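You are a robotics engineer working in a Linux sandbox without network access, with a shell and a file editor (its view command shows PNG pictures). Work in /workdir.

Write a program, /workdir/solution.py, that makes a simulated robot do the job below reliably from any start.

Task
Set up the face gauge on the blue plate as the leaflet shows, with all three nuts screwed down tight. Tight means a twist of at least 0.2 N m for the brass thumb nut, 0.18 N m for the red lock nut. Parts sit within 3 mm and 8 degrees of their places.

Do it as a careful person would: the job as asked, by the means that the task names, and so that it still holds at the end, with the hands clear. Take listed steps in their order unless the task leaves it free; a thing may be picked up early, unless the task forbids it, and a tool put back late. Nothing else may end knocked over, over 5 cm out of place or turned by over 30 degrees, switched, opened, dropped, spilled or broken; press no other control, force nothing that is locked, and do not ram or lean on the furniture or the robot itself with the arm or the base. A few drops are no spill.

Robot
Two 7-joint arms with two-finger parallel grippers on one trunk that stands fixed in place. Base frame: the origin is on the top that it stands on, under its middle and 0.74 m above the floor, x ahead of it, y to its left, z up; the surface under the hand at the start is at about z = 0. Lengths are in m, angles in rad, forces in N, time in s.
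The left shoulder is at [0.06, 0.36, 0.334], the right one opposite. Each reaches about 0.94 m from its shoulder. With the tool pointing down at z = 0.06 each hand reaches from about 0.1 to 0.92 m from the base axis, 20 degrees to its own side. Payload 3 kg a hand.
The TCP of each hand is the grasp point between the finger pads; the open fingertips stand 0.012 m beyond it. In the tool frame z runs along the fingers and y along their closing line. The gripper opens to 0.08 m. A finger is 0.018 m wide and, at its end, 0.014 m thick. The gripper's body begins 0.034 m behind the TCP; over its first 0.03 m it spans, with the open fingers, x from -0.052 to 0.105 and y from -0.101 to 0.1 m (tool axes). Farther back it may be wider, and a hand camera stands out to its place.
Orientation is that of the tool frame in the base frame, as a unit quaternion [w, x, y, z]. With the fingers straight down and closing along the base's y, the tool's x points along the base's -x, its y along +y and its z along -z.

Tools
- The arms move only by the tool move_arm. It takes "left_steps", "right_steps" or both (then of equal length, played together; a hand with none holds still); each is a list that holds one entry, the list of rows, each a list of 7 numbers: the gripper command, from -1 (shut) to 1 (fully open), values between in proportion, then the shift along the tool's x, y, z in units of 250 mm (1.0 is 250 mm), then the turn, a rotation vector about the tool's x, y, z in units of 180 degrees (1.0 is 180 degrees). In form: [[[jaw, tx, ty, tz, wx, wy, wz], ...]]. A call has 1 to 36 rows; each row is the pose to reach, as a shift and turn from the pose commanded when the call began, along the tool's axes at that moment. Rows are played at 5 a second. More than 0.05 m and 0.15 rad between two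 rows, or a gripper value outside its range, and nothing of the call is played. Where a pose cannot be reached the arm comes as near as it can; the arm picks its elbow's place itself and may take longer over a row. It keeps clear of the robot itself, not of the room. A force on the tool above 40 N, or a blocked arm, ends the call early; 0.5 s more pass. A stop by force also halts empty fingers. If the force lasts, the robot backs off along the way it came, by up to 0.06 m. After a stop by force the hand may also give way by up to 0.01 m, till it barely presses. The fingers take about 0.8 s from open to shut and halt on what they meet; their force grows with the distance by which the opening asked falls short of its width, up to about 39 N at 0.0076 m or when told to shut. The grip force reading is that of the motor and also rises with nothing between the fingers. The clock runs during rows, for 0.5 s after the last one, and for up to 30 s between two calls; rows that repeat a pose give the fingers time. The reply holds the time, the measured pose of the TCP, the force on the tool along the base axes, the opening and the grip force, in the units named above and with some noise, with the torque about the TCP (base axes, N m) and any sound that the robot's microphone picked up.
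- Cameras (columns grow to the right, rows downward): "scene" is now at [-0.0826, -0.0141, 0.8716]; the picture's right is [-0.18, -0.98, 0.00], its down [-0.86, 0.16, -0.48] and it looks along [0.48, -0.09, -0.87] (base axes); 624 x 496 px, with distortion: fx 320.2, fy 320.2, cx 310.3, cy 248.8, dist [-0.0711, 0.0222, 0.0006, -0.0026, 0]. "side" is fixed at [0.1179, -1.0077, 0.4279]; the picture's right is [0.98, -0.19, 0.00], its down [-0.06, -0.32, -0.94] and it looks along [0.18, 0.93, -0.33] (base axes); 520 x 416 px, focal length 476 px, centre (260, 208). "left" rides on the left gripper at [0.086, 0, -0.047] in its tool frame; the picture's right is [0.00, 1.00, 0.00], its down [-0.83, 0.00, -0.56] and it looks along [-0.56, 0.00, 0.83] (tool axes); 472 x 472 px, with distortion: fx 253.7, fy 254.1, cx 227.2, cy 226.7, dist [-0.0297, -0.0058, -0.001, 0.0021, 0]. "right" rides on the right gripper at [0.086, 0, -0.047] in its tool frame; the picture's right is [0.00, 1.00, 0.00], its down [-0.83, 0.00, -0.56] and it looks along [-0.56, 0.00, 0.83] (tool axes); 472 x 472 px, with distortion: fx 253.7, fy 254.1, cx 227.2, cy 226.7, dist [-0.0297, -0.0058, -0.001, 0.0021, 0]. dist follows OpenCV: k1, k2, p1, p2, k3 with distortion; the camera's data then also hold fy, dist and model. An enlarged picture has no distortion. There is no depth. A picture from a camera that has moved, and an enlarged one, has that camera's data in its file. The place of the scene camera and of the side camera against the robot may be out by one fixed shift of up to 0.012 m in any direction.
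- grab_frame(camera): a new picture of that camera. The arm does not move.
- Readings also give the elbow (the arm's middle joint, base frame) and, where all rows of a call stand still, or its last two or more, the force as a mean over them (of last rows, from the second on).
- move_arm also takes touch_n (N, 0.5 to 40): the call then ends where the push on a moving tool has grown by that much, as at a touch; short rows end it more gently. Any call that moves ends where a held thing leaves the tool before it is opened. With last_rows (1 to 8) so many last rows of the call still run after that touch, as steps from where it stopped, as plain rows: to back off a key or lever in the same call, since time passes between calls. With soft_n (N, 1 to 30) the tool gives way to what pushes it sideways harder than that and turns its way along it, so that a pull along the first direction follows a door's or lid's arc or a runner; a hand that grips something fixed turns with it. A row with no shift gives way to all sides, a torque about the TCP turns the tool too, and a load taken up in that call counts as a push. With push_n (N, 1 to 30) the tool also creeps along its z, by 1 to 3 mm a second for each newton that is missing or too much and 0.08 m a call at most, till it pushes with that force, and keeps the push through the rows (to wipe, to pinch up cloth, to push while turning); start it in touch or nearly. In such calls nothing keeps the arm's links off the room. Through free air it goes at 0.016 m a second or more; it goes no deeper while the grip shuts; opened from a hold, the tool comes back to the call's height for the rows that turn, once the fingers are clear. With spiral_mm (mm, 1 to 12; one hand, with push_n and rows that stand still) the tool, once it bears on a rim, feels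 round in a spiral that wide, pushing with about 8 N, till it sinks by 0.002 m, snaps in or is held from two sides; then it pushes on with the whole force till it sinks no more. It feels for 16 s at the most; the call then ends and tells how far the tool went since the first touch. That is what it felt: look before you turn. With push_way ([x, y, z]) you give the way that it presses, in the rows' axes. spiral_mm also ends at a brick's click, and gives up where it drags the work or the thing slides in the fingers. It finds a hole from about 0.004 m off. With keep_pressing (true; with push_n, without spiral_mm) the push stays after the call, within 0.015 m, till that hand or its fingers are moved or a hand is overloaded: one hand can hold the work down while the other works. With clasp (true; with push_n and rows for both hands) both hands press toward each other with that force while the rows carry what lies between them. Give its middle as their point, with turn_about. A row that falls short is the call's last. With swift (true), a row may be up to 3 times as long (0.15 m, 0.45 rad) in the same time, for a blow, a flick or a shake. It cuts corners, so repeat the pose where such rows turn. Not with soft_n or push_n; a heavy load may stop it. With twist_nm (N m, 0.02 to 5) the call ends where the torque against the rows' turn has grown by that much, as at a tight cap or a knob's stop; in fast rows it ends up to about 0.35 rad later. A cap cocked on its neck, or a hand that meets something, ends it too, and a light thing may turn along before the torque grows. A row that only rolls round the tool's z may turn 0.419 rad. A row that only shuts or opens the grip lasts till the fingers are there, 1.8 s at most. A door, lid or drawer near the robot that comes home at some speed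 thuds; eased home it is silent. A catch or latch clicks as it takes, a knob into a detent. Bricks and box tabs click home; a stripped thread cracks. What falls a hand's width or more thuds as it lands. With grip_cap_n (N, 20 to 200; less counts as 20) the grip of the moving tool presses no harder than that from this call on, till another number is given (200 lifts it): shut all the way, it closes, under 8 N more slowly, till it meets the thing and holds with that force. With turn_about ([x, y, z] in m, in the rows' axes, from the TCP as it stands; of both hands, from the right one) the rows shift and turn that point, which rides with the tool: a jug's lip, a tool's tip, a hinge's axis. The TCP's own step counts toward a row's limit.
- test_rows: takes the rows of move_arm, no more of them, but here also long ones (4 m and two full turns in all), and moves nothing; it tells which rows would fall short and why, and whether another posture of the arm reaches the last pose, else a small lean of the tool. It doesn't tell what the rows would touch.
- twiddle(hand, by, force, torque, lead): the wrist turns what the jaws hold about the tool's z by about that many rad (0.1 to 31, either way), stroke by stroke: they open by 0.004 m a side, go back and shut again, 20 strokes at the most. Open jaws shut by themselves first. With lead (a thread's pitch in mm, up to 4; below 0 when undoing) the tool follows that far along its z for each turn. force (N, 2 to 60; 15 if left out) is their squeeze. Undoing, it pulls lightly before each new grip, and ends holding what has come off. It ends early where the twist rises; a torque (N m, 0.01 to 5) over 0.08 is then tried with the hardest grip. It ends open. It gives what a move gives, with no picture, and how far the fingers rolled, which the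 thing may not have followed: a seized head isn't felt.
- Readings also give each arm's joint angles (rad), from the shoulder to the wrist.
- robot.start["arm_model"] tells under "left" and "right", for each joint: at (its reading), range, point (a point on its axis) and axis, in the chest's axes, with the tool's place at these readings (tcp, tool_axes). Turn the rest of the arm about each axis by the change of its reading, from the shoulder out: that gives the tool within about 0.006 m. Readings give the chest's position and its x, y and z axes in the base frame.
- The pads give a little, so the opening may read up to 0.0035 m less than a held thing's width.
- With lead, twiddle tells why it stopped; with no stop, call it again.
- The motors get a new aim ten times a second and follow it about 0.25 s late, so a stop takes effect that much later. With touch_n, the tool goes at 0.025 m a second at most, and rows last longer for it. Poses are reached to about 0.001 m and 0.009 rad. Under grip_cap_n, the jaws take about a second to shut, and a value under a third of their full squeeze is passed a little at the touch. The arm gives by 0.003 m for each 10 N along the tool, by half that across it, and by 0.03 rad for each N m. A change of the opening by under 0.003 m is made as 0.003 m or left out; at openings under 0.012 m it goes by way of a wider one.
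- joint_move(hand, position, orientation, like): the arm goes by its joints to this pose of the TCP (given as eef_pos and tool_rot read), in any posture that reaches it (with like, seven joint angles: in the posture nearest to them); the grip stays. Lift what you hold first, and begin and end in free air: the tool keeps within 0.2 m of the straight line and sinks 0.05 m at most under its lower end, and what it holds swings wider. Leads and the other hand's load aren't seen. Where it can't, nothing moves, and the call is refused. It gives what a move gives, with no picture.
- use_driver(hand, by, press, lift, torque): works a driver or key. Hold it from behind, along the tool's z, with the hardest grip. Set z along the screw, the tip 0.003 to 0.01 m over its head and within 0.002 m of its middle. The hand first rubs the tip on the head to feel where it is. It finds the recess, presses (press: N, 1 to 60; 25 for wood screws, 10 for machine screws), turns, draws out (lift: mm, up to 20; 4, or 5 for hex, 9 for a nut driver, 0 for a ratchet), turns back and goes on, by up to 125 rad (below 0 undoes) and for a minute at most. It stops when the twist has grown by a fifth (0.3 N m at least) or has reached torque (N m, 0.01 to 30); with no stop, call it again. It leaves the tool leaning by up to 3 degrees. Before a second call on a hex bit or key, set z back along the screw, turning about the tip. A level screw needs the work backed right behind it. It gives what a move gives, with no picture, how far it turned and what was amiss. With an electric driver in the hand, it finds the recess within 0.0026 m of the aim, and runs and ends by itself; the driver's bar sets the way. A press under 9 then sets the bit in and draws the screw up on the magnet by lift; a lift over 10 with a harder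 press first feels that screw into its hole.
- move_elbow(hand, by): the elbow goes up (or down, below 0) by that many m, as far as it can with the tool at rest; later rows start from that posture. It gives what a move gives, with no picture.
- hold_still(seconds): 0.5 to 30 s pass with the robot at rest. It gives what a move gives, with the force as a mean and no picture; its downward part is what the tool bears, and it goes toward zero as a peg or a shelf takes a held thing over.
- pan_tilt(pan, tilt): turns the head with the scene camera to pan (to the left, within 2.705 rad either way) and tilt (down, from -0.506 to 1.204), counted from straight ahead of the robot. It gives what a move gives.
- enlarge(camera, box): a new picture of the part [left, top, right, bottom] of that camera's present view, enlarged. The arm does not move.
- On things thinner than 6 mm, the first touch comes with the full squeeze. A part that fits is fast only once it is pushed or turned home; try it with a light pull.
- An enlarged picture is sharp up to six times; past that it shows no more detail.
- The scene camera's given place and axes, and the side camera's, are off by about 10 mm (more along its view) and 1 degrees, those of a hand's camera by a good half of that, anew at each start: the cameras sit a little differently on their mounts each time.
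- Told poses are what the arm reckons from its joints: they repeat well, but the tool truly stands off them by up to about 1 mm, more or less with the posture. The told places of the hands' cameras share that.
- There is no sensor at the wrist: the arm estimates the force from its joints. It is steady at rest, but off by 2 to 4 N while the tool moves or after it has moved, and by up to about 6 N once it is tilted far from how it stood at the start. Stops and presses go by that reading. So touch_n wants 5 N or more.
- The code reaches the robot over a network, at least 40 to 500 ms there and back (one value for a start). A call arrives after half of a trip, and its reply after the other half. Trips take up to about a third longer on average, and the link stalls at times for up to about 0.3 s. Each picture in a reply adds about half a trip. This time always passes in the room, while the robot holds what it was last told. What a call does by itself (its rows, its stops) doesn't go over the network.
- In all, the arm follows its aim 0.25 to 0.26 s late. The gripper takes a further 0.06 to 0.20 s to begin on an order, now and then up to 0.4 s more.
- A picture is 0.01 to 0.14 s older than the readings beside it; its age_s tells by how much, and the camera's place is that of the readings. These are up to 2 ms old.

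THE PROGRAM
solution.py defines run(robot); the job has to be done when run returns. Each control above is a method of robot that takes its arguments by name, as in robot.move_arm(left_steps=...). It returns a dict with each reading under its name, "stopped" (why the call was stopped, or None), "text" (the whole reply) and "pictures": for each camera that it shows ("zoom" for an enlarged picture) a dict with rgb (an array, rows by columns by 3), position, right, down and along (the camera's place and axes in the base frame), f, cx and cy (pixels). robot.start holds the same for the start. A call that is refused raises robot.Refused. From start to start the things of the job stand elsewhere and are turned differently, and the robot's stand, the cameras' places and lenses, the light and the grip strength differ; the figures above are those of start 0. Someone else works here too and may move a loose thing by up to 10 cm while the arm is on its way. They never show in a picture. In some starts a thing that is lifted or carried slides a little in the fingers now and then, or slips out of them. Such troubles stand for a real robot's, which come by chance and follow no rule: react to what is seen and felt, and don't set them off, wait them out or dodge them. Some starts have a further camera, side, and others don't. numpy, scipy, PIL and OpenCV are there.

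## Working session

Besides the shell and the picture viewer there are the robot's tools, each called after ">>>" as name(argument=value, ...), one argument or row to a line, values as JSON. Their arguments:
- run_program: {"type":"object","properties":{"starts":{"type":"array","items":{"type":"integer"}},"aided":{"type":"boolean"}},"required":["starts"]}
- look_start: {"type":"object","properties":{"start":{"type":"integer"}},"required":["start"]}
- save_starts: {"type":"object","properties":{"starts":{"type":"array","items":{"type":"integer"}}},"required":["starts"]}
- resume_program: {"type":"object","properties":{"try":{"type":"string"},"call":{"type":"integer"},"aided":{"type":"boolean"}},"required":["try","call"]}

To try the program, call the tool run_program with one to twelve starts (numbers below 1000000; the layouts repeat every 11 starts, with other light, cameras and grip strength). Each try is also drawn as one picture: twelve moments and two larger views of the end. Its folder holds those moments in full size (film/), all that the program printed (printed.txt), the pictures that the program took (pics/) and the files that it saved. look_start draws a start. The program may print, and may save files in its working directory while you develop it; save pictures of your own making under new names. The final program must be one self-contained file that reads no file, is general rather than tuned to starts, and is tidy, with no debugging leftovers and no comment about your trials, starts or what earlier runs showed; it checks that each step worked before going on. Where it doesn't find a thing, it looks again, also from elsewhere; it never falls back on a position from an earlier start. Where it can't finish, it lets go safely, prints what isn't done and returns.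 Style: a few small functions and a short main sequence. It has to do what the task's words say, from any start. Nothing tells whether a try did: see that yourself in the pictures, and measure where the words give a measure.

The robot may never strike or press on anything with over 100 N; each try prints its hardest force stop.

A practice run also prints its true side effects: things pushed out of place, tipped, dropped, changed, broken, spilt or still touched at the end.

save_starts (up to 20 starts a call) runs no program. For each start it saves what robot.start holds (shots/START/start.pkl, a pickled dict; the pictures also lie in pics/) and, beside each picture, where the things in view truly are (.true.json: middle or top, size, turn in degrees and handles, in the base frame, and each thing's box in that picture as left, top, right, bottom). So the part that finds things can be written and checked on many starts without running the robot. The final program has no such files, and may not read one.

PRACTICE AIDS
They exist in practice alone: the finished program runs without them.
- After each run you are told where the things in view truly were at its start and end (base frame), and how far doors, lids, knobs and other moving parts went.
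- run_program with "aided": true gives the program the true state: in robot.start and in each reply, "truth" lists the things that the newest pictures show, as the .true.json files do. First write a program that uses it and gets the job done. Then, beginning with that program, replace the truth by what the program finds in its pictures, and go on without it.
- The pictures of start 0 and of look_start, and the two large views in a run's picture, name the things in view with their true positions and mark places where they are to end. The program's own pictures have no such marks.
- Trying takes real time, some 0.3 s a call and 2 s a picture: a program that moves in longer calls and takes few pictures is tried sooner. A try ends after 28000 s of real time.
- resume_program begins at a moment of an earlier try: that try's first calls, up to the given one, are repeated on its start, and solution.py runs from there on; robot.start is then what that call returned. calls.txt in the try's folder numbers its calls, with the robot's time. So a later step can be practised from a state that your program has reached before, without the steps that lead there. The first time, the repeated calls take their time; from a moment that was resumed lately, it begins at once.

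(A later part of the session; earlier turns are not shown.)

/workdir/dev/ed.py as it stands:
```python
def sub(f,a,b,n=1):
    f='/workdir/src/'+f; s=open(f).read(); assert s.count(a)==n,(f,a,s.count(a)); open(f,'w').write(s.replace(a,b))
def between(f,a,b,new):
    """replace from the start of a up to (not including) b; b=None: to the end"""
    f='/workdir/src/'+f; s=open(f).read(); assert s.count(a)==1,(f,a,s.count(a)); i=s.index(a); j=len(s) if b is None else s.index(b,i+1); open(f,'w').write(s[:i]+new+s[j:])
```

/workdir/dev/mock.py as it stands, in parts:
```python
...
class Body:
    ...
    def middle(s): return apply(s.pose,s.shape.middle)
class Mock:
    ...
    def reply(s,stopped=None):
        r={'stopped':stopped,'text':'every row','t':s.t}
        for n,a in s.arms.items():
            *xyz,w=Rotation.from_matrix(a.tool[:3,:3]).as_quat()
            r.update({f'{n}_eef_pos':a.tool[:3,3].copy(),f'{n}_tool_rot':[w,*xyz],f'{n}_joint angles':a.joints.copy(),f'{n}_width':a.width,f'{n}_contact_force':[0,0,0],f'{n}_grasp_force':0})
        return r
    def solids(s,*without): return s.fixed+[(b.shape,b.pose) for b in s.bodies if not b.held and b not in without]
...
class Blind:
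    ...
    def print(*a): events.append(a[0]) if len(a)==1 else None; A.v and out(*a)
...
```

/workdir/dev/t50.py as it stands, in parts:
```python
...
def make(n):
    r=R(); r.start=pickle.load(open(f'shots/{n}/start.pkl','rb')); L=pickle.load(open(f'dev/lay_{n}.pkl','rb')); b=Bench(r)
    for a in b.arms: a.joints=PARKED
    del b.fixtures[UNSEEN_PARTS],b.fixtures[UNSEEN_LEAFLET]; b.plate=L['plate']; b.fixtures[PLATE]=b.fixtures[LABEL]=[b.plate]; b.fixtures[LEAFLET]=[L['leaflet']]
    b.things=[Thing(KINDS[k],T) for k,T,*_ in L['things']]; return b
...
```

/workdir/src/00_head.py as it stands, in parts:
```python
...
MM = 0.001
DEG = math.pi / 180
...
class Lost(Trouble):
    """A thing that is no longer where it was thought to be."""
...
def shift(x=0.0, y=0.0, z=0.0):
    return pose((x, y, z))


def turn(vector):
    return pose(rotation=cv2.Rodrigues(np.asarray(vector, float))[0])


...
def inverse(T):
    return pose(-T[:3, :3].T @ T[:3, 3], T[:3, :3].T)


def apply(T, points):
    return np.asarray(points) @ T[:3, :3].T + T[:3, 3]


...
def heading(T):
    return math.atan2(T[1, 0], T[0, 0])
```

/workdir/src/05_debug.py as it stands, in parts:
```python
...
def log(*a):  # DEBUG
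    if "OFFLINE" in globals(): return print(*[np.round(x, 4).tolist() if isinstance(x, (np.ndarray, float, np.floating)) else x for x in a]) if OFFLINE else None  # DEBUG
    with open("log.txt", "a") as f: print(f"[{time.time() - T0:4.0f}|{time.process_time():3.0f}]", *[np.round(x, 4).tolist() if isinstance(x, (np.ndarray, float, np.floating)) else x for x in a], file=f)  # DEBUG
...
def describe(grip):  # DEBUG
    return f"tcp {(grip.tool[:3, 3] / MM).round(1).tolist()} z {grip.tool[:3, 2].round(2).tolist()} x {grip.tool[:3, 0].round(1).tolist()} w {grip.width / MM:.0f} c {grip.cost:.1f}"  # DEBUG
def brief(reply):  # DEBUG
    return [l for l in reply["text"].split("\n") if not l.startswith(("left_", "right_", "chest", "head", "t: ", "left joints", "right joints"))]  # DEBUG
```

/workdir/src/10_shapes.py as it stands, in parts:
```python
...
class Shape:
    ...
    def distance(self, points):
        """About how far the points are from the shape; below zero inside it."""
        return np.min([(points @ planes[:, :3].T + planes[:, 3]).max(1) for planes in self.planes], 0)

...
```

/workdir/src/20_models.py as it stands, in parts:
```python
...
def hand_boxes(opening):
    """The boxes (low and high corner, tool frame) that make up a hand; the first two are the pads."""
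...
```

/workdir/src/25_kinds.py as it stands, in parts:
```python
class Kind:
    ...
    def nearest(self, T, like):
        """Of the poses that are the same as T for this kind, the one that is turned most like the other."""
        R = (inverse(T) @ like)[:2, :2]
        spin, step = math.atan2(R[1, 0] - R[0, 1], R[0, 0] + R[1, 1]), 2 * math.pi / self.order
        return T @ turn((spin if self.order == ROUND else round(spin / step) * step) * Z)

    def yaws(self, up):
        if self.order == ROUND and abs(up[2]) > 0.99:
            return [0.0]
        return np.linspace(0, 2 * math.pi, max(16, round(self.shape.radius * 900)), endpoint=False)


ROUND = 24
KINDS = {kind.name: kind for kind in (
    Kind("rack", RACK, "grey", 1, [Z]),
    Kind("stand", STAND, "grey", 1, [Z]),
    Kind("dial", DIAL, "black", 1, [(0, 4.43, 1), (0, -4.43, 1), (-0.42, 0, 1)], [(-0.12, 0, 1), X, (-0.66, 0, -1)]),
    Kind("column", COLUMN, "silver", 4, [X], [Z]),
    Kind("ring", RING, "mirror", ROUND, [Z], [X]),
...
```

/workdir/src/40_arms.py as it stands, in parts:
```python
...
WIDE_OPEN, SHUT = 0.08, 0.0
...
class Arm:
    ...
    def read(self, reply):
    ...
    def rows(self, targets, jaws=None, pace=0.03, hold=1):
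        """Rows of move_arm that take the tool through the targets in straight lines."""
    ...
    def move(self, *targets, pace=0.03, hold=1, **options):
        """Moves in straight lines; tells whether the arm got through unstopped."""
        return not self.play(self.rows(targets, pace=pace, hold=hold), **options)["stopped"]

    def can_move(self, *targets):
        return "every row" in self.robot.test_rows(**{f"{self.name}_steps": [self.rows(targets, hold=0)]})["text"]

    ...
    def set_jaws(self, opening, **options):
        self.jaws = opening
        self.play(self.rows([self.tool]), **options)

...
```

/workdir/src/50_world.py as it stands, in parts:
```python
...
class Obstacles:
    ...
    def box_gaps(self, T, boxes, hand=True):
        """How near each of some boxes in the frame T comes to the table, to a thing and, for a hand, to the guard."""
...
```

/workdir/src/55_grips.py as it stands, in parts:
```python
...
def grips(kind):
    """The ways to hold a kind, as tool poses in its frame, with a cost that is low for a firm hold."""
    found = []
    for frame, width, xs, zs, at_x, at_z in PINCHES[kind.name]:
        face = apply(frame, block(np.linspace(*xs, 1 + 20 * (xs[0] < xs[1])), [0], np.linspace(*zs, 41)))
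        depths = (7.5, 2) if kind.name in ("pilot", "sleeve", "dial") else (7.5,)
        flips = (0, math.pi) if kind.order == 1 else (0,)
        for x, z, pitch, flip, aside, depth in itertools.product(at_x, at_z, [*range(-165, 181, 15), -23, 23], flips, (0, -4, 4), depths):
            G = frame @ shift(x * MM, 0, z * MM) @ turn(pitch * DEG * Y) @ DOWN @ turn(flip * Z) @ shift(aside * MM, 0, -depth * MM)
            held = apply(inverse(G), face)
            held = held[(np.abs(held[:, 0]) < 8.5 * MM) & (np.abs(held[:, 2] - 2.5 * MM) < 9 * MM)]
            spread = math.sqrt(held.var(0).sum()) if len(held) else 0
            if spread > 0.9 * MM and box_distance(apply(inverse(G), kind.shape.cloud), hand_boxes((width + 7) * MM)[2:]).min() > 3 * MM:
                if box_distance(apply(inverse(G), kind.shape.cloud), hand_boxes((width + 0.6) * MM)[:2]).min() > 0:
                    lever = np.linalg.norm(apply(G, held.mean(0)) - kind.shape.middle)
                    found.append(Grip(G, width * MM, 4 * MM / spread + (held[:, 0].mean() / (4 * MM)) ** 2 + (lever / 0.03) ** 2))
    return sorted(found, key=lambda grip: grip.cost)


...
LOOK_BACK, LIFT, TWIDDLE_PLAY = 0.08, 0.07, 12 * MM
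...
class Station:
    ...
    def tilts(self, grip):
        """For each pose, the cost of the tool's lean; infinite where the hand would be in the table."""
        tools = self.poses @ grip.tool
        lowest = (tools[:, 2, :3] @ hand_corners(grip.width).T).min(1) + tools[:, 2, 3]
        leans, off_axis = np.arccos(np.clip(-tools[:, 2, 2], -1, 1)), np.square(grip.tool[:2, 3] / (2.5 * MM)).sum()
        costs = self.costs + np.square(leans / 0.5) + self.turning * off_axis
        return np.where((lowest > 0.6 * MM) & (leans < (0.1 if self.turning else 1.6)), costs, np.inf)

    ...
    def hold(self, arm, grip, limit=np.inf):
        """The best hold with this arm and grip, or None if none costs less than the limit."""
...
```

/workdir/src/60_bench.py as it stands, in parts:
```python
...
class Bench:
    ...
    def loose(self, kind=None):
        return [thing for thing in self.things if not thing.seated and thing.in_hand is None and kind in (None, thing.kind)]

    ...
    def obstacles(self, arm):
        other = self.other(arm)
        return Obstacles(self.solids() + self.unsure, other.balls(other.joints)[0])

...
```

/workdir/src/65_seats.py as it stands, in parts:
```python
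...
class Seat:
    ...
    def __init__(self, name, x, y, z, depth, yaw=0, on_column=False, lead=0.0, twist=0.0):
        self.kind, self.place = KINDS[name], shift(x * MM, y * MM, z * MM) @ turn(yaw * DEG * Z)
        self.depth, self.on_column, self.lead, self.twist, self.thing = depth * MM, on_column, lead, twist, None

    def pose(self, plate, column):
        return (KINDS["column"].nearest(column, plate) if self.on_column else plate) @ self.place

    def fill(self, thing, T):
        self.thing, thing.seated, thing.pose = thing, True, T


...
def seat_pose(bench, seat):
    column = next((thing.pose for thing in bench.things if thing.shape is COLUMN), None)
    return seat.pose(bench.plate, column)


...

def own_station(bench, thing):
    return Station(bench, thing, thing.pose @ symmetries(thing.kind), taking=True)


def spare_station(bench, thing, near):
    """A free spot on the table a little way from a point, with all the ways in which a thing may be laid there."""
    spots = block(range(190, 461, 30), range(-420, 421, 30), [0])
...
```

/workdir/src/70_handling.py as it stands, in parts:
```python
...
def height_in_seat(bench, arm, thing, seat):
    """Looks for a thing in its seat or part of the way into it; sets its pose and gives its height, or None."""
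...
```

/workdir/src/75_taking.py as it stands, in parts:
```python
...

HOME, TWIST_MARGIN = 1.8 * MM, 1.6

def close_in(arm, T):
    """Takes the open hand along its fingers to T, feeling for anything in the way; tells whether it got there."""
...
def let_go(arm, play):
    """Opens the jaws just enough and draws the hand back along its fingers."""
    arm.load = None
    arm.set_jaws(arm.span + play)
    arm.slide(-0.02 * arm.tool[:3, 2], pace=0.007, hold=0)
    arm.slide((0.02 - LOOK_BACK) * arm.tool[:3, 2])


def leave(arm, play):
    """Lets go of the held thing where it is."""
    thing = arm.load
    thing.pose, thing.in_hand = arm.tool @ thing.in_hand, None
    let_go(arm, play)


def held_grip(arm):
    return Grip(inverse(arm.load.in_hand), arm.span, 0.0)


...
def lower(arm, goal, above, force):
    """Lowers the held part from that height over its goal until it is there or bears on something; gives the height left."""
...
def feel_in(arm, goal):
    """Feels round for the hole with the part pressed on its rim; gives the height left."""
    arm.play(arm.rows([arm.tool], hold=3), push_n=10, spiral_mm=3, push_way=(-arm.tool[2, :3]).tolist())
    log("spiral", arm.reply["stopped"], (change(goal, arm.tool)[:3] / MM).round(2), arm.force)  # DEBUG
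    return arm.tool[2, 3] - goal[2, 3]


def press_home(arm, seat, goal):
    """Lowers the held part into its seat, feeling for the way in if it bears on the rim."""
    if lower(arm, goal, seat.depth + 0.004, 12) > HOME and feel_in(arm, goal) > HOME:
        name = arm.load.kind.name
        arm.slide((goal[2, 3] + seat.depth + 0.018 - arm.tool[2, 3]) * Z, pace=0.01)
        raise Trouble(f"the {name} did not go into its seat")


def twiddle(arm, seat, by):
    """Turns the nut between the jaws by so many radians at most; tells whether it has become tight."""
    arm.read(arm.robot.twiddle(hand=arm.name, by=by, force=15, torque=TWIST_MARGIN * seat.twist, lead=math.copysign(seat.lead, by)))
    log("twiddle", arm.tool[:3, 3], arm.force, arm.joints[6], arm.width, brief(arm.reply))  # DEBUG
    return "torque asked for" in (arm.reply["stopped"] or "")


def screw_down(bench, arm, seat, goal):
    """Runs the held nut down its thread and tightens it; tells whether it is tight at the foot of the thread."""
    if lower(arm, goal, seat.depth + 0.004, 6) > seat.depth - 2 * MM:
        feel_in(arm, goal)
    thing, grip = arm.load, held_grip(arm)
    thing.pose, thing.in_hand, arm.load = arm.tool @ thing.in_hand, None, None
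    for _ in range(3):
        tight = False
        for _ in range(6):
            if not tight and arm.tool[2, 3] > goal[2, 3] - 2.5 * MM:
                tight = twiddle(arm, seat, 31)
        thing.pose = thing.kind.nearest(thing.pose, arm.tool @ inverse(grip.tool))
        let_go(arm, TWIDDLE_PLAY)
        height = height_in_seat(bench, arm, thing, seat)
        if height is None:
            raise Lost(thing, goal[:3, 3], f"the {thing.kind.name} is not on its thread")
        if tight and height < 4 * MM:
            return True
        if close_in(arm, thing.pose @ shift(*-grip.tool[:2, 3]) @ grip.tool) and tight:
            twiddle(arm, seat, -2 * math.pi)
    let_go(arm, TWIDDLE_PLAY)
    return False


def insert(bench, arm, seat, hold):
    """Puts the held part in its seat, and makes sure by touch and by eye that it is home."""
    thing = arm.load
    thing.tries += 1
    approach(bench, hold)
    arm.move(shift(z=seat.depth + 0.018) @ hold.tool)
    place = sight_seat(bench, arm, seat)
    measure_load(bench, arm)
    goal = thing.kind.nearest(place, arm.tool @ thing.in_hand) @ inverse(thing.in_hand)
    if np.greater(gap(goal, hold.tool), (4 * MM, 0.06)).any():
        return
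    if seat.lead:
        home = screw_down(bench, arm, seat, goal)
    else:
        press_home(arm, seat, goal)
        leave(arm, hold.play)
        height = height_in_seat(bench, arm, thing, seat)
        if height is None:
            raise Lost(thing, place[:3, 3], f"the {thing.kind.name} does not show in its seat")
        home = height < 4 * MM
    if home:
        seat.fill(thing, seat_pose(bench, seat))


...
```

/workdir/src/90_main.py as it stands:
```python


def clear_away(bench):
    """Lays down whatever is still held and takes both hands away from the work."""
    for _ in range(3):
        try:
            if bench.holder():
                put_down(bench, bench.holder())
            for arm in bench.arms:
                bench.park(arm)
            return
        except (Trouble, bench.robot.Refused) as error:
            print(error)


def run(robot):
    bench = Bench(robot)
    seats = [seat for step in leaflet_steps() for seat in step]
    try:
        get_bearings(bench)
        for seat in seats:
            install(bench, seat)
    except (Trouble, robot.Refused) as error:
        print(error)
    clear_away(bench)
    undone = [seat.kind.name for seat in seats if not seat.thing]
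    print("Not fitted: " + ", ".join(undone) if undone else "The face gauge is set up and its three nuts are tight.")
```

View /workdir/shots/6/pics/000_scene.png

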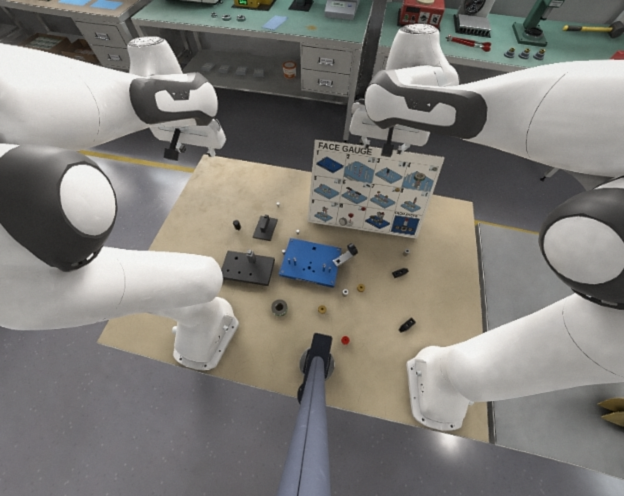

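```bash
sleep 120; cat /tmp/bash_jobs.1000/b39b627e518f/stdout | tail -42 | cut -c1-200; cat /tmp/mock0.txt; cd /workdir; cat src/20_models.py src/25_kinds.py
```

```text
[0.53365523 0.26975298 0.01199969]
35 left 0 [-0.  0. -1.] [-0.5  0.9  0. ] 35 [ 73. 118. 253. 925. 510.] [ 2.13 -0.98 -2.07  2.29 -1.35  0.84 -0.03] 0.0 True
34 left 15 [-0.1  0.2 -1. ] [-0.5  0.9  0.3] 34 [ 36. 115. 279. 887. 502.] [-0.84  0.92  1.05  2.21 -1.23  1.08 -0.03] 0.0 True
33 left 23 [-0.3 -0.3 -0.9] [-0.7 -0.6  0.4] 33 [105. 109. 288. 912. 489.] [ 2.6  -0.62 -2.53  2.24 -0.1   0.67  0.87] 0.0 True
22 left 45 [-0.4 -0.6 -0.7] [-0.4 -0.6  0.7] 22 [ 79.  79. 316. 918. 484.] [-0.37  0.65  0.35  2.1   0.52  0.97  0.57] 0.0 True
35 right 0 [-0.  0. -1.] [-0.5  0.9  0. ] 35 [ 73. 118. 403. 422. 151.] [-2.04 -1.27  2.79  0.86  0.39  1.07  1.87] 0.0 True
34 right 15 [-0.1  0.2 -1. ] [-0.5  0.9  0.3] 34 [ 36. 115. 400. 441. 181.] [ 1.03  1.18 -0.24  1.03  0.58  0.91  1.67] 0.0 True
14 right 23 [-0.1  0.4 -0.9] [-0.2  0.9  0.4] 21 [ 14. 109. 396. 443. 164.] [ 1.27  1.21 -0.61  1.16  1.2   0.89  1.62] inf True
-1 right 45 [ 0.7  0.2 -0.7] [0.7 0.2 0.7] -1 [ 37.  76. 384. 461. 166.] [ 1.21  1.08 -0.36  1.39 -1.02  0.32 -1.33] inf True
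[0.42895311 0.16408573 0.01199972]
26 left 0 [-0. -0. -1.] [-1.  -0.2  0. ] 26 [ 85. 118. 194. 772. 383.] [ 0.49  0.36 -0.    2.62  0.01  0.17  0.72] 0.0 True
26 left 15 [-0.2  0.1 -1. ] [-0.9  0.3  0.3] 26 [ 50. 113. 238. 690. 286.] [ 1.22  0.53 -0.66  2.41  0.65  0.68 -0.28] 0.0 True
26 left 23 [-0.4  0.1 -0.9] [-0.9  0.3  0.4] 26 [ 38. 109. 249. 708. 321.] [-2.17 -0.48  2.68  2.35  0.42  0.81 -0.13] 0.0 True
6 left 45 [ 0.3 -0.6 -0.7] [ 0.3 -0.6  0.7] 6 [ 44.  79. 153. 859. 482.] [-0.5   0.55  0.78  2.53  2.44  0.38 -0.23] 0.6597836086629408 True
26 right 0 [-0. -0. -1.] [-1.  -0.2  0. ] 26 [ 85. 118. 349. 499. 145.] [ 1.13  0.76 -0.18  1.81  0.22  0.6   0.57] 0.0 True
26 right 15 [-0.2  0.1 -1. ] [-0.9  0.3  0.3] 26 [ 50. 113. 361. 475. 159.] [-1.9  -0.84  2.75  1.68  0.71  0.89  0.72] 0.0 True
26 right 23 [-0.4  0.1 -0.9] [-0.9  0.3  0.4] 26 [ 38. 109. 368. 469. 156.] [ 1.4   0.96 -0.65  1.61  1.02  1.16  0.57] 0.0 True
6 right 45 [ 0.3 -0.6 -0.7] [ 0.3 -0.6  0.7] 6 [ 44.  79. 389. 385.  93.] [ 1.    1.02  0.19  1.31 -0.77  1.44 -0.58] 0.6597836086629408 True
L7 s0 OK 296 s [2, 18, 6, 12, 18, 134, 14, 10, 4, 2, 22, 19, 4, 12, 20] {'move': 170, 'joint': 68, 'head': 1} 
    ['ring: the left*2', 'ring: the right arm found no way', 'ring: the left arm found no way', 'ring: the right arm found no way', 'ring: the left arm found no way'] 
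    ['short right [-0.025 -0.178  0.036] *1']
L8 s0 OK 280 s [2, 7, 9, 8, 21, 6, 11, 10, 2, 2, 18, 15, 3, 144, 21] {'move': 181, 'joint': 65, 'head': 1} 
    [] 
    ['short left [ 0.295 -0.01   0.127] *1', 'laid dial [ 0.31  -0.33   0.015] 0.2 *1']
L9 s0 OK 239 s [2, 30, 9, 14, 26, 12, 9, 10, 4, 3, 53, 31, 3, 14, 17] {'move': 182, 'joint': 82, 'head': 1} 
    [] 
    ['laid brass nut [ 0.25  -0.24   0.008] 0.2 *1', 'short left [ 0.245 -0.01   0.161] *1']


# The plate's frame is on its top face at the centre hole, x toward the square socket.
BUTTON_HOLES = [(19.5 * math.cos(a), 19.5 * math.sin(a)) for a in (0, 120 * DEG, -120 * DEG)]
STUDS, PINS, SOCKET = [(0, 50), (0, -50)], [(0, 70), (0, -70)], (77, 0)
PLATE_TOP = 22 * MM
PLATE = Shape([block((-44.85, 99.75), (-94.7, 94.7), (-21.8, 0))]
              + [lathe((4, 0), (4, 49.9), (2.7, 51.4), at=at, sides=16) for at in STUDS]
              + [lathe((2.95, 0), (2.95, 38.8), (1.9, 40), at=at, sides=16) for at in PINS]
              + [lathe((4.9, 0), (4.9, 4), at=at, sides=8) for at in itertools.product((-35.9, 90.8), (-85.7, 85.7))],
              [(circle(6.06, 0), Z), (square(6.12, 0, SOCKET), Z)] + [(circle(4.07, 0, at), Z) for at in BUTTON_HOLES],
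              spacing=4 * MM)
LABEL = Shape([block((-45.3, -44.9), (-35.5, 35.5), (-19.5, -5))], step=3 * MM)

# The parts stand in their frames as they do on the plate; z = 0 is the face that they rest on there.
BUTTON = Shape([lathe((2.7, -12), (3.95, -10.75), (3.95, 0)), lathe((6.03, 0), (6.03, 11.2), (5.2, 12))], step=MM, spacing=2 * MM)
PILOT = Shape([lathe((3.9, -15.4), (5.9, -13.4), (5.9, 0)), lathe((12.23, 0), (12.23, 31.4), (9.8, 33.9))])
RING = Shape([lathe((25.3, 0), (26.05, 0.75), (26.05, 14.5), (25.3, 15.25), sides=48)],
             [(circle(13.5, 15.25), Z), (circle(13.5, 0), -Z)])
SLEEVE = Shape([lathe((8.5, 0), (9.03, 0.53), (9.03, 26.77), (8.5, 27.3))], [(circle(5.37, 27.3), Z), (circle(5.37, 0), -Z)], step=MM)
CLAMP = Shape([np.vstack([block((-28.8, 14.3), (-10.85, 10.85), (0, 11)), block((30.9,), (-5.95, 5.95), (0, 4.35))])],
              [(circle(radius, z, at), side) for radius, at in ((4.44, (0, 0)), (3.41, (-20, 0)))
               for z, side in ((11, Z), (0, -Z))])
BRASS_NUT, RED_NUT = (Shape([lathe((collar, 0), (collar, 3.9)), lathe((knurl - 0.88, 3.9), (knurl, 4.78), (knurl, 14.12), (knurl - 0.88, 15))],
                            [(circle(bore, 15), Z), (circle(bore, 0), -Z)])
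                      for collar, knurl, bore in ((9.13, 13.12, 4.3), (8.75, 12.62, 3.32)))
COLUMN = Shape([np.vstack([square(4.5, -17), square(5.95, -15.5), square(5.95, 0)]), block((-9.8, 9.8), (-9.8, 9.8), (0, 58.2)),
                np.vstack([square(5.95, 58.2), square(5.95, 69.9), square(4.4, 71.5)]),
                lathe((2.85, 71.5), (2.85, 83.4), (1.9, 84.4), sides=16)])
COLUMN_TIP = Shape(COLUMN.solids[-1:], step=0.5 * MM)
DIAL_HEAD = np.array([-57.4, 0, 40.85]) * MM
DIAL = Shape([block((-67, 13.9), (-11.7, 11.7), (0, 13.9)), lathe((20.7, -7.85), (20.7, 7.9))[:, [2, 0, 1]] + DIAL_HEAD,
              lathe((3.95, -14.1), (3.95, 20.2), at=(-57.4, 0), sides=16), lathe((1.85, -30.2), (1.85, -14.1), at=(-57.4, 0), sides=16)],
             [(square(6.75, 0), -Z), (square(6.75, 13.9), Z), (circle(18.6, -7.85)[:, [2, 0, 1]] + DIAL_HEAD, -X)])

# Things that only stand about; z = 0 is the table.
RACK = Shape([block((-49.8, 49.8), (-84.8, 84.8), (0, 22))],
             [(circle(4.07, 22, (-24.9, y)), Z) for y in (-20, 20, 59.7)] + [(circle(6.06, 22, (25, 44.9)), Z)], step=3 * MM)
STAND = Shape([block((-49.7, 49.7), (-34.6, 34.6), (0, 7.8)), block((-24.8, 36.8), (-7, 7), (7.8, 42.4)),
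               block((21, 30), (-4.5, 4.5), (42.4, 50))], step=3 * MM)
LEAFLET = Shape([np.vstack([block((0, 193), (-210, 210), (0,)), block((0,), (-210, 210), (3,)), block((134, 140), (-210, 210), (265,))])],
                step=5 * MM, spacing=6 * MM)

# The robot's mast and the foot of an arm, in the base frame and in the arm's own.
MAST = Shape([lathe((50, 0), (50, 49)), lathe((48, 49), (35, 88)), block((-115, 74), (-26.5, 26.5), (87, 107)),
              np.vstack([circle(16, 107), circle(18, 720, (-120, 0))])], step=0.005, spacing=0.005)
FOOT = Shape([np.vstack([circle(75, 0), circle(62, 140), block((-155, -20), (-100, 100), (0, 15)),
                         block((-125, -60), (-60, 60), (15, 125))])], step=0.02, spacing=0.01)
# The robot will not come closer than this to its own mast and feet, or with one arm to the other.
GUARD = 28 * MM
GUARDED = {MAST: Shape([np.vstack([circle(16, 0), MAST.solids[-1]])], step=0.01, spacing=0.008),
           FOOT: Shape([lathe((74, 0), (74, 200))], step=0.02, spacing=0.008)}


def hand_boxes(opening):
    """The boxes (low and high corner, tool frame) that make up a hand; the first two are the pads."""
    half = opening / MM / 2
    fingers = [((-9, half, -7), (9, half + 14.5, 12)), ((-10, half + 7, -20), (10, half + 24, -7)),
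               ((-10.5, half + 10, -34), (10.5, half + 27, -20))]
    pairs = [box for low, high in fingers
             for box in ((low, high), ((low[0], -high[1], low[2]), (high[0], -low[1], high[2])))]
    body = [((-21, -101, -55), (21, 101, -34)), ((-30, -103, -105), (30, 103, -55)),
            ((-48, -48, -150), (48, 48, -100)), ((-32, -100, -140), (32, 100, -100)),
            ((-52, -30, -80), (-25, 30, -40)), ((74, -13, -75), (106, 13, -38)), ((25, -6, -100), (80, 6, -58))]
    return np.array(pairs + body) * MM


class Kind:
    """A kind of thing: its model, its paint, how many turns about z leave it the same, and which of its
    directions may point up: when it rests firmly, and when it is propped or poised."""

    def __init__(self, name, shape, paint, order, rests, others=()):
        self.name, self.shape, self.paint, self.order = name, shape, paint, order
        self.rests, self.ups = (list(unit(np.array(ups, float))) for ups in (rests, [*rests, *others]))

    def lying(self, up, yaw, level=0.0):
        """Its pose over the origin when it rests on that level with that side up."""
        return shift(z=level - (self.shape.corners @ up).min()) @ turn(yaw * Z) @ swing(up, Z)

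    def nearest(self, T, like):
        """Of the poses that are the same as T for this kind, the one that is turned most like the other."""
        R = (inverse(T) @ like)[:2, :2]
        spin, step = math.atan2(R[1, 0] - R[0, 1], R[0, 0] + R[1, 1]), 2 * math.pi / self.order
        return T @ turn((spin if self.order == ROUND else round(spin / step) * step) * Z)

    def yaws(self, up):
        if self.order == ROUND and abs(up[2]) > 0.99:
            return [0.0]
        return np.linspace(0, 2 * math.pi, max(16, round(self.shape.radius * 900)), endpoint=False)


ROUND = 24
KINDS = {kind.name: kind for kind in (
    Kind("rack", RACK, "grey", 1, [Z]),
    Kind("stand", STAND, "grey", 1, [Z]),
    Kind("dial", DIAL, "black", 1, [(0, 4.43, 1), (0, -4.43, 1), (-0.42, 0, 1)], [(-0.12, 0, 1), X, (-0.66, 0, -1)]),
    Kind("column", COLUMN, "silver", 4, [X], [Z]),
    Kind("ring", RING, "mirror", ROUND, [Z], [X]),
    Kind("clamp", CLAMP, "black", 1, [Z, -Z, Y, -Y]),
    Kind("pilot", PILOT, "black", ROUND, [Z, X, -Z], [(1.2, 0, 1)]),
    Kind("red nut", RED_NUT, "red", ROUND, [Z, -Z], [X]),
    Kind("brass nut", BRASS_NUT, "brass", ROUND, [Z, -Z], [X]),
    Kind("sleeve", SLEEVE, "silver", ROUND, [Z, X]),
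    Kind("button", BUTTON, "silver", ROUND, [Z, X, -Z]))}
LOOKALIKES = [[KINDS[name] for name in names] for names in (
    ["rack"], ["stand"], ["dial"], ["column"], ["ring"], ["clamp", "pilot"], ["red nut"], ["brass nut"], ["sleeve", "button"])]
COUNTS = {"clamp": 2, "brass nut": 2, "sleeve": 2, "button": 3}
IN_RACK = shift(24.9 * MM, -14.7 * MM, 22 * MM)
```

```bash
cd /workdir && export OMP_NUM_THREADS=1 && kill -- -$(cat /tmp/bash_jobs.1000/b39b627e518f/pid); cat > dev/t54.py <<'EOF'
# python dev/t54.py LAYOUT KIND index: hand gaps for the taking grips
exec(open('/workdir/dev/t50.py').read().split("if __name__")[0])
b=make(int(sys.argv[1])); kind=KINDS[sys.argv[2]]; th=b.loose(kind)[int(sys.argv[3])]; print(th.middle(), 'plate', b.plate[:3,3], heading(b.plate)/DEG)
for t in b.things:
    if np.linalg.norm(t.middle()-th.middle())<0.16: print(t.kind.name,t.pose[:3,3].round(3),round(heading(t.pose)/DEG))
print('in plate frame', apply(inverse(b.plate),th.middle()).round(4))
st=own_station(b,th); ob=st.obstacles[b.arms[0]]; rows=[]
for g in grips(kind):
    for i,t in enumerate(st.tilts(g)):
        if t<2.6:
            T=st.poses[i]@g.tool; boxes=hand_boxes(g.width+0.0045); boxes[0,0,1],boxes[1,1,1]=g.width/2,-g.width/2
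            G=ob.box_gaps(T,boxes); rows.append((min(G[:2].min()-0.0008,G[2:].min()-0.002),describe(g),T[:3,2].round(2),T[:3,0].round(2),(G*1000).round(1)))
rows.sort(key=lambda r:-r[0])
for r in rows[:12]: print(round(r[0]*1000,1),*r[1:])
EOF
time python dev/t54.py 6 button 2
```

```text
[0.33695535 0.19269912 0.01199954] plate [0.295 0.09  0.022] 0.0
rack [ 0.251  0.299 -0.   ] 3
stand [ 0.425  0.29  -0.   ] 0
column [0.277 0.285 0.022] 5
button [0.429 0.164 0.012] -1
button [0.337 0.193 0.012] -8
in plate frame [ 0.042   0.1027 -0.01  ]
-0.2 tcp [4.0, 0.0, 17.5] z [0.0, 0.0, -1.0] x [-1.0, 0.0, -0.0] w 12 c 3.7 [ 0. -0. -1.] [ 0.11 -0.99  0.  ] [ 0.6  3.7 14.5 15.  20.6 27.7  8.2 21.7 56.1 58.6 47.5 37.3 40.8]
-0.2 tcp [-4.0, 0.0, 17.5] z [0.0, 0.0, -1.0] x [-1.0, 0.0, -0.0] w 12 c 3.7 [ 0. -0. -1.] [-0.11  0.99 -0.  ] [ 3.7  0.6 15.  14.5 27.7 20.6  8.2 21.7 50.3 58.6 13.7 26.2 34.9]
-0.2 tcp [4.0, 0.0, 13.5] z [0.0, 0.0, -1.0] x [-1.0, 0.0, -0.0] w 12 c 2.6 [ 0. -0. -1.] [ 0.11 -0.99  0.  ] [ 0.6  3.7 10.5 11.2 20.6 23.8  7.8 18.5 52.1 54.8 43.5 37.3 39.4]
-0.2 tcp [-4.0, 0.0, 13.5] z [0.0, 0.0, -1.0] x [-1.0, 0.0, -0.0] w 12 c 2.6 [ 0. -0. -1.] [-0.11  0.99 -0.  ] [ 3.7  0.6 11.2 10.5 23.8 20.6  7.8 18.5 48.5 54.8 13.3 26.2 34.3]
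-0.2 tcp [4.0, 0.0, 15.5] z [0.0, 0.0, -1.0] x [-1.0, 0.0, -0.0] w 12 c 3.0 [ 0. -0. -1.] [ 0.11 -0.99  0.  ] [ 0.6  3.7 12.5 13.1 20.6 25.8  7.8 20.5 54.1 56.7 45.5 37.3 40.1]
-0.2 tcp [-4.0, 0.0, 15.5] z [0.0, 0.0, -1.0] x [-1.0, 0.0, -0.0] w 12 c 3.0 [ 0. -0. -1.] [-0.11  0.99 -0.  ] [ 3.7  0.6 13.1 12.5 25.8 20.6  7.8 20.5 49.4 56.7 13.7 26.2 34.5]
-0.4 tcp [-5.8, 0.0, 14.2] z [0.26, 0.0, -0.97] x [-1.0, 0.0, -0.3] w 12 c 2.8 [ 0.03 -0.26 -0.97] [-0.11  0.96 -0.26] [ 3.   0.4 15.6 13.7 28.5 22.  19.5 30.3 18.8 34.8 19.3 16.8 33.4]
-0.4 tcp [5.8, 0.0, 14.2] z [-0.26, 0.0, -0.97] x [-1.0, 0.0, 0.3] w 12 c 2.8 [ 0.03 -0.26 -0.97] [ 0.11 -0.96  0.26] [ 0.4  3.  13.7 15.6 22.  28.5 19.5 30.3 18.8 34.8 17.3 33.3 46.7]
-0.6 tcp [6.6, 0.0, 13.3] z [-0.39, 0.0, -0.92] x [-0.9, 0.0, 0.4] w 12 c 2.8 [ 0.04 -0.39 -0.92] [ 0.1  -0.91  0.39] [ 0.2  3.  11.2 16.9 18.1 29.8 25.7 21.4  3.3 19.1 10.4 35.3 52.1]
-0.6 tcp [-6.6, 0.0, 13.3] z [0.39, 0.0, -0.92] x [-0.9, 0.0, -0.4] w 12 c 2.8 [ 0.04 -0.39 -0.92] [-0.1   0.91 -0.39] [ 3.   0.2 16.9 11.2 29.8 18.1 25.7 21.4  3.3 19.1 23.7  9.9 31.1]
-0.8 tcp [-5.8, 0.0, 14.2] z [0.26, 0.0, -0.97] x [-1.0, 0.0, -0.3] w 12 c 2.8 [-0.04 -0.26 -0.97] [ 0.14  0.96 -0.26] [-0.   3.4 13.4  9.  26.2 20.8 30.2 19.1 23.4 19.7 17.4 29.  47.4]
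-0.8 tcp [5.8, 0.0, 14.2] z [-0.26, 0.0, -0.97] x [-1.0, 0.0, 0.3] w 12 c 2.8 [-0.04 -0.26 -0.97] [-0.14 -0.96  0.26] [ 3.4 -0.   9.  13.4 20.8 26.2 30.2 19.1 23.4 19.7 31.5 19.7 38.3]
real	0m16.685s
user	0m16.317s
sys	0m0.208s
```

```bash
cd /workdir && export OMP_NUM_THREADS=1 && cp -r src dev/bak/src_$(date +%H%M) && cat src/10_shapes.py src/00_head.py && cat > /tmp/e.py <<'EOF'
exec(open('/workdir/dev/ed.py').read())
sub('src/65_seats.py','''def own_station(bench, thing):
    return''','''def own_station(bench, thing):
    """Where a thing lies; one that is round and upright is taken as lined up with whatever stands nearest to it."""
    if thing.kind.order == ROUND and abs(thing.pose[2, 2]) > 0.99:
        _, beside = min(bench.solids(thing), key=lambda solid: solid[0].distance(apply(inverse(solid[1]), [thing.middle()]))[0])
        thing.pose = turn_about_own = thing.pose @ turn(np.sign(thing.pose[2, 2]) * (heading(beside) - heading(thing.pose)) * Z)
    return''')
sub('src/65_seats.py','thing.pose = turn_about_own = ','thing.pose = ')
sub('src/55_grips.py','''        flips = (0, math.pi) if kind.order == 1 else (0,)
        for x, z, pitch, flip, aside, depth in itertools.product(at_x, at_z, [*range(-165, 181, 15), -23, 23], flips, (0, -4, 4), depths):''','''        flips = (0, math.pi) if kind.order == 1 else (0,)
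        asides = (0, -4, 4, -6, 6) if kind.name == "button" else (0, -4, 4)
        for x, z, pitch, flip, aside, depth in itertools.product(at_x, at_z, [*range(-165, 181, 15), -23, 23], flips, asides, depths):''')
EOF
cat dev/ed.py
```

```text
# ---------------------------------------------------------------- solid models

def block(x, y, z):
    """Corners of a box, from its three ranges in mm."""
    return np.array(list(itertools.product(x, y, z))) * MM


def circle(radius, z, at=(0, 0), sides=32):
    a = np.arange(sides) * 2 * math.pi / sides
    return np.c_[at[0] + radius * np.cos(a), at[1] + radius * np.sin(a), np.full(sides, z)] * MM


def square(half, z, at=(0, 0)):
    return np.array([(at[0] + i * half, at[1] + j * half, z) for i, j in ((1, 1), (-1, 1), (-1, -1), (1, -1))]) * MM


def lathe(*profile, at=(0, 0), sides=32):
    """Corners of a round solid, from (radius, z) pairs in mm."""
    return np.vstack([circle(radius, z, at, sides) for radius, z in profile])


def along(a, b, step):
    count = max(1, round(np.linalg.norm(b - a) / step))
    return a + np.outer((np.arange(count) + 0.5) / count, b - a)


class Shape:
    """A union of convex solids, with the rims of holes drawn on it as (corners, outward normal)."""

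    def __init__(self, solids, rims=(), step=1.5 * MM, spacing=3 * MM):
        self.solids, self.corners = solids, np.vstack(solids)
        self.middle = (self.corners.min(0) + self.corners.max(0)) / 2
        self.boxes = np.array([(corners.min(0), corners.max(0)) for corners in solids])
        self.radius = np.linalg.norm(self.corners - self.middle, axis=1).max()
        self.planes, edges, skin = [], [], []
        for corners in solids:
            hull = ConvexHull(corners)
            self.planes.append(np.unique(hull.equations.round(6), axis=0))
            edges += self._hull_edges(hull)
            skin += [self._face_points(corners[face], spacing / 2) for face in hull.simplices]
        for loop, normal in rims:
            edges += [(a, b, normal, normal, True) for a, b in zip(loop, np.roll(loop, 1, 0))]
        rows = [np.r_[p, unit(b - a), n1, n2, sharp] for a, b, n1, n2, sharp in edges for p in along(a, b, step)]
        self.points, self.tangents, self.side1, self.side2, sharp = np.split(np.array(rows), [3, 6, 9, 12], axis=1)
        self.sharp = sharp[:, 0] > 0
        self.cloud = np.vstack([thin_out(self.corners, spacing / 3), thin_out(np.vstack([self.points[self.sharp]] + skin), spacing)])

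    @staticmethod
    def _hull_edges(hull):
        edges = []
        for i, j in np.ndindex(hull.neighbors.shape):
            other = hull.neighbors[i, j]
            n1, n2 = hull.equations[i, :3], hull.equations[other, :3]
            if other > i and n1 @ n2 < 0.9999:
                a, b = hull.points[np.delete(hull.simplices[i], j)]
                edges.append((a, b, n1, n2, n1 @ n2 < 0.92))
        return edges

    @staticmethod
    def _face_points(triangle, spacing):
        count = int(np.linalg.norm(triangle - np.roll(triangle, 1, 0), axis=1).max() / spacing) + 1
        i, j = np.triu_indices(count + 1)
        return np.c_[i, j - i, count - j] / count @ triangle

    def distance(self, points):
        """About how far the points are from the shape; below zero inside it."""
        return np.min([(points @ planes[:, :3].T + planes[:, 3]).max(1) for planes in self.planes], 0)

    def blocks(self, points, eye):
        """Which of the points this shape hides from the eye (all in the shape's frame)."""
        hidden = np.zeros(len(points), bool)
        rays = unit(eye - points)
        for planes in self.planes:
            rate = rays @ planes[:, :3].T + 1e-12
            reach = -(points @ planes[:, :3].T + planes[:, 3] + 0.15 * MM) / rate
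            enter = np.where(rate < 0, reach, 0).max(1, initial=0)
            hidden |= enter < np.where(rate > 0, reach, np.inf).min(1)
        return hidden

    def outline(self, eye):
        """Indices of the edge points that show from the eye."""
        rays = eye - self.points
        faces1, faces2 = (rays * self.side1).sum(1) > 0, (rays * self.side2).sum(1) > 0
        index = np.flatnonzero((faces1 != faces2) | (faces1 & self.sharp))
        return index[~self.blocks(self.points[index], eye)]


def thin_out(points, spacing):
    """The highest of the points in each cell of a grid."""
    points = points[np.argsort(-points[:, 2], kind="stable")]
    cells = np.floor(points / spacing + 0.5).astype(np.int64) + 2 ** 19
    return points[np.unique(cells @ [2 ** 40, 2 ** 20, 1], return_index=True)[1]]


def clearance(shape, T, others):
    """About how near a shape at T comes to any of the (shape, pose) pairs; below zero if they overlap."""
    gaps = [other.distance(apply(inverse(place) @ T, shape.cloud)).min() for other, place in others
            if np.linalg.norm(apply(T, shape.middle) - apply(place, other.middle)) < shape.radius + other.radius + 0.03]
    return min(gaps, default=0.03)
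"""Builds the face gauge on the blue plate, part by part in the order of the leaflet.

Every thing has a small solid model. The models are matched to the edges in the pictures, which gives
the poses of the things and the true mounts of the cameras. Grips and arm postures are chosen against
a point cloud of what was seen, and each step is checked by eye and by touch before the next begins.
"""
import collections
import copy
import functools
import itertools
import math

import cv2
import numpy as np
from numpy.lib.stride_tricks import sliding_window_view
from scipy.optimize import least_squares
from scipy.sparse.csgraph import dijkstra
from scipy.spatial import ConvexHull, cKDTree
from scipy.spatial.transform import Rotation

MM = 0.001
DEG = math.pi / 180
X, Y, Z = np.eye(3)
RANDOM = np.random.default_rng(0)


class Trouble(Exception):
    """A step that did not work out."""


class Lost(Trouble):
    """A thing that is no longer where it was thought to be."""

    def __init__(self, thing, near, message):
        super().__init__(message)
        self.thing, self.near = thing, np.array(near)


# ---------------------------------------------------------------- poses

def pose(position=(0, 0, 0), rotation=None):
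    T = np.eye(4)
    T[:3, 3] = position
    if rotation is not None:
        T[:3, :3] = rotation
    return T


def shift(x=0.0, y=0.0, z=0.0):
    return pose((x, y, z))


def turn(vector):
    return pose(rotation=cv2.Rodrigues(np.asarray(vector, float))[0])


def rotvec(T):
    return Rotation.from_matrix(T[:3, :3]).as_rotvec()


def inverse(T):
    return pose(-T[:3, :3].T @ T[:3, 3], T[:3, :3].T)


def apply(T, points):
    return np.asarray(points) @ T[:3, :3].T + T[:3, 3]


def unit(v):
    return v / np.maximum(np.linalg.norm(v, axis=-1, keepdims=True), 1e-12)


def nudge(T, step):
    """T shifted by step[:3] and turned about its own origin by step[3:], both in the outer axes."""
    return pose(T[:3, 3] + step[:3], turn(step[3:])[:3, :3] @ T[:3, :3])


def change(A, B):
    """The step for which nudge(A, step) is B."""
    return np.r_[B[:3, 3] - A[:3, 3], rotvec(B @ inverse(A))]


def gap(A, B):
    """Distance and angle between two poses."""
    step = change(A, B)
    return np.linalg.norm(step[:3]), np.linalg.norm(step[3:])


def angle(a, b):
    return math.acos(np.clip(unit(a) @ unit(b), -1, 1))


def swing(a, b):
    """The least turn that takes direction a to direction b."""
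    axis = np.cross(a, b)
    if np.linalg.norm(axis) < 1e-9:
        axis = np.cross(a, X if abs(a[0]) < 0.9 else Y)
    return turn(unit(axis) * angle(a, b))


def heading(T):
    return math.atan2(T[1, 0], T[0, 0])
def sub(f,a,b,n=1):
    f='/workdir/src/'+f; s=open(f).read(); assert s.count(a)==n,(f,a,s.count(a)); open(f,'w').write(s.replace(a,b))
def between(f,a,b,new):
    """replace from the start of a up to (not including) b; b=None: to the end"""
    f='/workdir/src/'+f; s=open(f).read(); assert s.count(a)==1,(f,a,s.count(a)); i=s.index(a); j=len(s) if b is None else s.index(b,i+1); open(f,'w').write(s[:i]+new+s[j:])
```

```bash
cd /workdir && export OMP_NUM_THREADS=1 && sed -i "s#'src/#'#g" /tmp/e.py && cat >> /tmp/e.py <<'EOF'
sub('75_taking.py','HOME, TWIST_MARGIN = 1.8 * MM, 1.6','HOME = 1.8 * MM')
between('75_taking.py','def twiddle(arm, seat, by):','def insert(','''def twiddle(arm, seat, by):
    """Turns the nut between the jaws by so many radians at most; tells whether its twist has risen past what is asked."""
    arm.read(arm.robot.twiddle(hand=arm.name, by=by, force=15, torque=1.1 * seat.twist, lead=math.copysign(seat.lead, by)))
    arm.jaws = arm.span + TWIDDLE_PLAY
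    log("twiddle", arm.tool[:3, 3], arm.force, arm.joints[6], arm.width, brief(arm.reply))  # DEBUG
    return "torque asked for" in (arm.reply["stopped"] or "")


def nip_up(arm, seat):
    """Gives a tight nut a slow last turn in the hardest grip, for a margin on its twist."""
    back = arm.tool @ turn(-0.6 * Z)
    if arm.can_move(back):
        arm.move(back)
    arm.set_jaws(SHUT)
    log("nip from", arm.joints[6], arm.reply[f"{arm.name}_wrist_torque"], arm.reply[f"{arm.name}_grasp_force"], yaws(arm))  # DEBUG
    arm.move(*(arm.tool @ turn(step * Z) for step in np.linspace(0.05, 0.6, 12)), twist_nm=2 * seat.twist)
    log("nip to", arm.joints[6], arm.reply[f"{arm.name}_wrist_torque"], brief(arm.reply), yaws(arm))  # DEBUG


def screw_down(bench, arm, seat, goal):
    """Runs the held nut down its thread and tightens it; tells whether it is tight at the foot of the thread."""
    if lower(arm, goal, seat.depth + 0.004, 6) > seat.depth - 2 * MM:
        feel_in(arm, goal)
    thing, grip = arm.load, held_grip(arm)
    thing.pose, thing.in_hand, arm.load = arm.tool @ thing.in_hand, None, None
    for attempt in range(3):
        if attempt:
            if not close_in(arm, thing.pose @ shift(*-grip.tool[:2, 3]) @ grip.tool):
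                continue
            twiddle(arm, seat, -2 * math.pi)
        risen = any(twiddle(arm, seat, 31) for _ in range(6) if arm.tool[2, 3] > goal[2, 3] - 2.5 * MM)
        tight = risen and arm.tool[2, 3] < goal[2, 3] + 3.5 * MM
        if tight:
            nip_up(arm, seat)
        thing.pose = thing.kind.nearest(thing.pose, arm.tool @ inverse(grip.tool))
        let_go(arm, TWIDDLE_PLAY)
        height = height_in_seat(bench, arm, thing, seat)
        if height is None and not tight:
            raise Lost(thing, goal[:3, 3], f"the {thing.kind.name} is not on its thread")
        if tight and (height or 0) < 4 * MM:
            return True
    return False


''')
sub('75_taking.py','''    if seat.lead:
        home = screw_down(bench, arm, seat, goal)
    else:
        press_home(arm, seat, goal)
        leave(arm, hold.play)
        height = height_in_seat(bench, arm, thing, seat)
        if height is None:
            raise Lost(thing, place[:3, 3], f"the {thing.kind.name} does not show in its seat")
        home = height < 4 * MM
    if home:
        seat.fill(thing, seat_pose(bench, seat))
''','''    if seat.lead:
        seat.slack = not screw_down(bench, arm, seat, goal)
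        return seat.fill(thing, seat_pose(bench, seat))
    press_home(arm, seat, goal)
    leave(arm, hold.play)
    height = height_in_seat(bench, arm, thing, seat)
    if height is None:
        raise Lost(thing, place[:3, 3], f"the {thing.kind.name} does not show in its seat")
    if height < 4 * MM:
        seat.fill(thing, seat_pose(bench, seat))
''')
sub('65_seats.py','self.depth, self.on_column, self.lead, self.twist, self.thing = depth * MM, on_column, lead, twist, None','''self.depth, self.on_column, self.lead, self.twist = depth * MM, on_column, lead, twist
        self.thing, self.slack = None, False''')
sub('90_main.py','''    undone = [seat.kind.name for seat in seats if not seat.thing]
    print("Not fitted: " + ", ".join(undone) if undone else "The face gauge is set up and its three nuts are tight.")''','''    undone = [f"a {seat.kind.name} is not {'tight' if seat.thing else 'fitted'}" for seat in seats if seat.slack or not seat.thing]
    print("Not done: " + "; ".join(undone) if undone else "The face gauge is set up and its three nuts are tight.")''')
EOF
python /tmp/e.py; cat src/05_debug.py; cat build.py
```

```text
import pickle, time, os  # DEBUG
T0, RECORD, LAST = time.time(), [], {}  # DEBUG
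def log(*a):  # DEBUG
    if "OFFLINE" in globals(): return print(*[np.round(x, 4).tolist() if isinstance(x, (np.ndarray, float, np.floating)) else x for x in a]) if OFFLINE else None  # DEBUG
    with open("log.txt", "a") as f: print(f"[{time.time() - T0:4.0f}|{time.process_time():3.0f}]", *[np.round(x, 4).tolist() if isinstance(x, (np.ndarray, float, np.floating)) else x for x in a], file=f)  # DEBUG
def record(view):  # DEBUG
    RECORD.append(1); view.number = len(RECORD)  # DEBUG
    if "OFFLINE" not in globals(): pickle.dump(dict(camera=view.camera, png=cv2.imencode(".png", view.rgb)[1], f=view.f, centre=view.centre, told=view.told, pose=view.pose, tool=getattr(view, "tool", None), width=LAST.get(view.camera + "_width"), joints=LAST.get(view.camera + "_joint angles"), truth=LAST.get("truth"), belief=[(t.kind.name, t.pose, t.seated, t.in_hand) for t in LAST["bench"].things] if "bench" in LAST else None), open(f"view_{view.number:03d}.pkl", "wb"))  # DEBUG
def describe(grip):  # DEBUG
    return f"tcp {(grip.tool[:3, 3] / MM).round(1).tolist()} z {grip.tool[:3, 2].round(2).tolist()} x {grip.tool[:3, 0].round(1).tolist()} w {grip.width / MM:.0f} c {grip.cost:.1f}"  # DEBUG
def brief(reply):  # DEBUG
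    return [l for l in reply["text"].split("\n") if not l.startswith(("left_", "right_", "chest", "head", "t: ", "left joints", "right joints"))]  # DEBUG
import glob,sys
final='final' in sys.argv
extra=[a for a in sys.argv[1:] if a.endswith('.py')]
code=''.join(open(f).read() for f in sorted(glob.glob('/workdir/src/*.py'))+extra)
if final:
    code=''.join(l for l in code.splitlines(True) if '# DEBUG' not in l)
    import re; code=re.sub(r'\n{4,}','\n\n\n',code)
compile(code,'solution.py','exec'); open('/workdir/solution.py','w').write(code); print(len(code.splitlines()),'lines')
```

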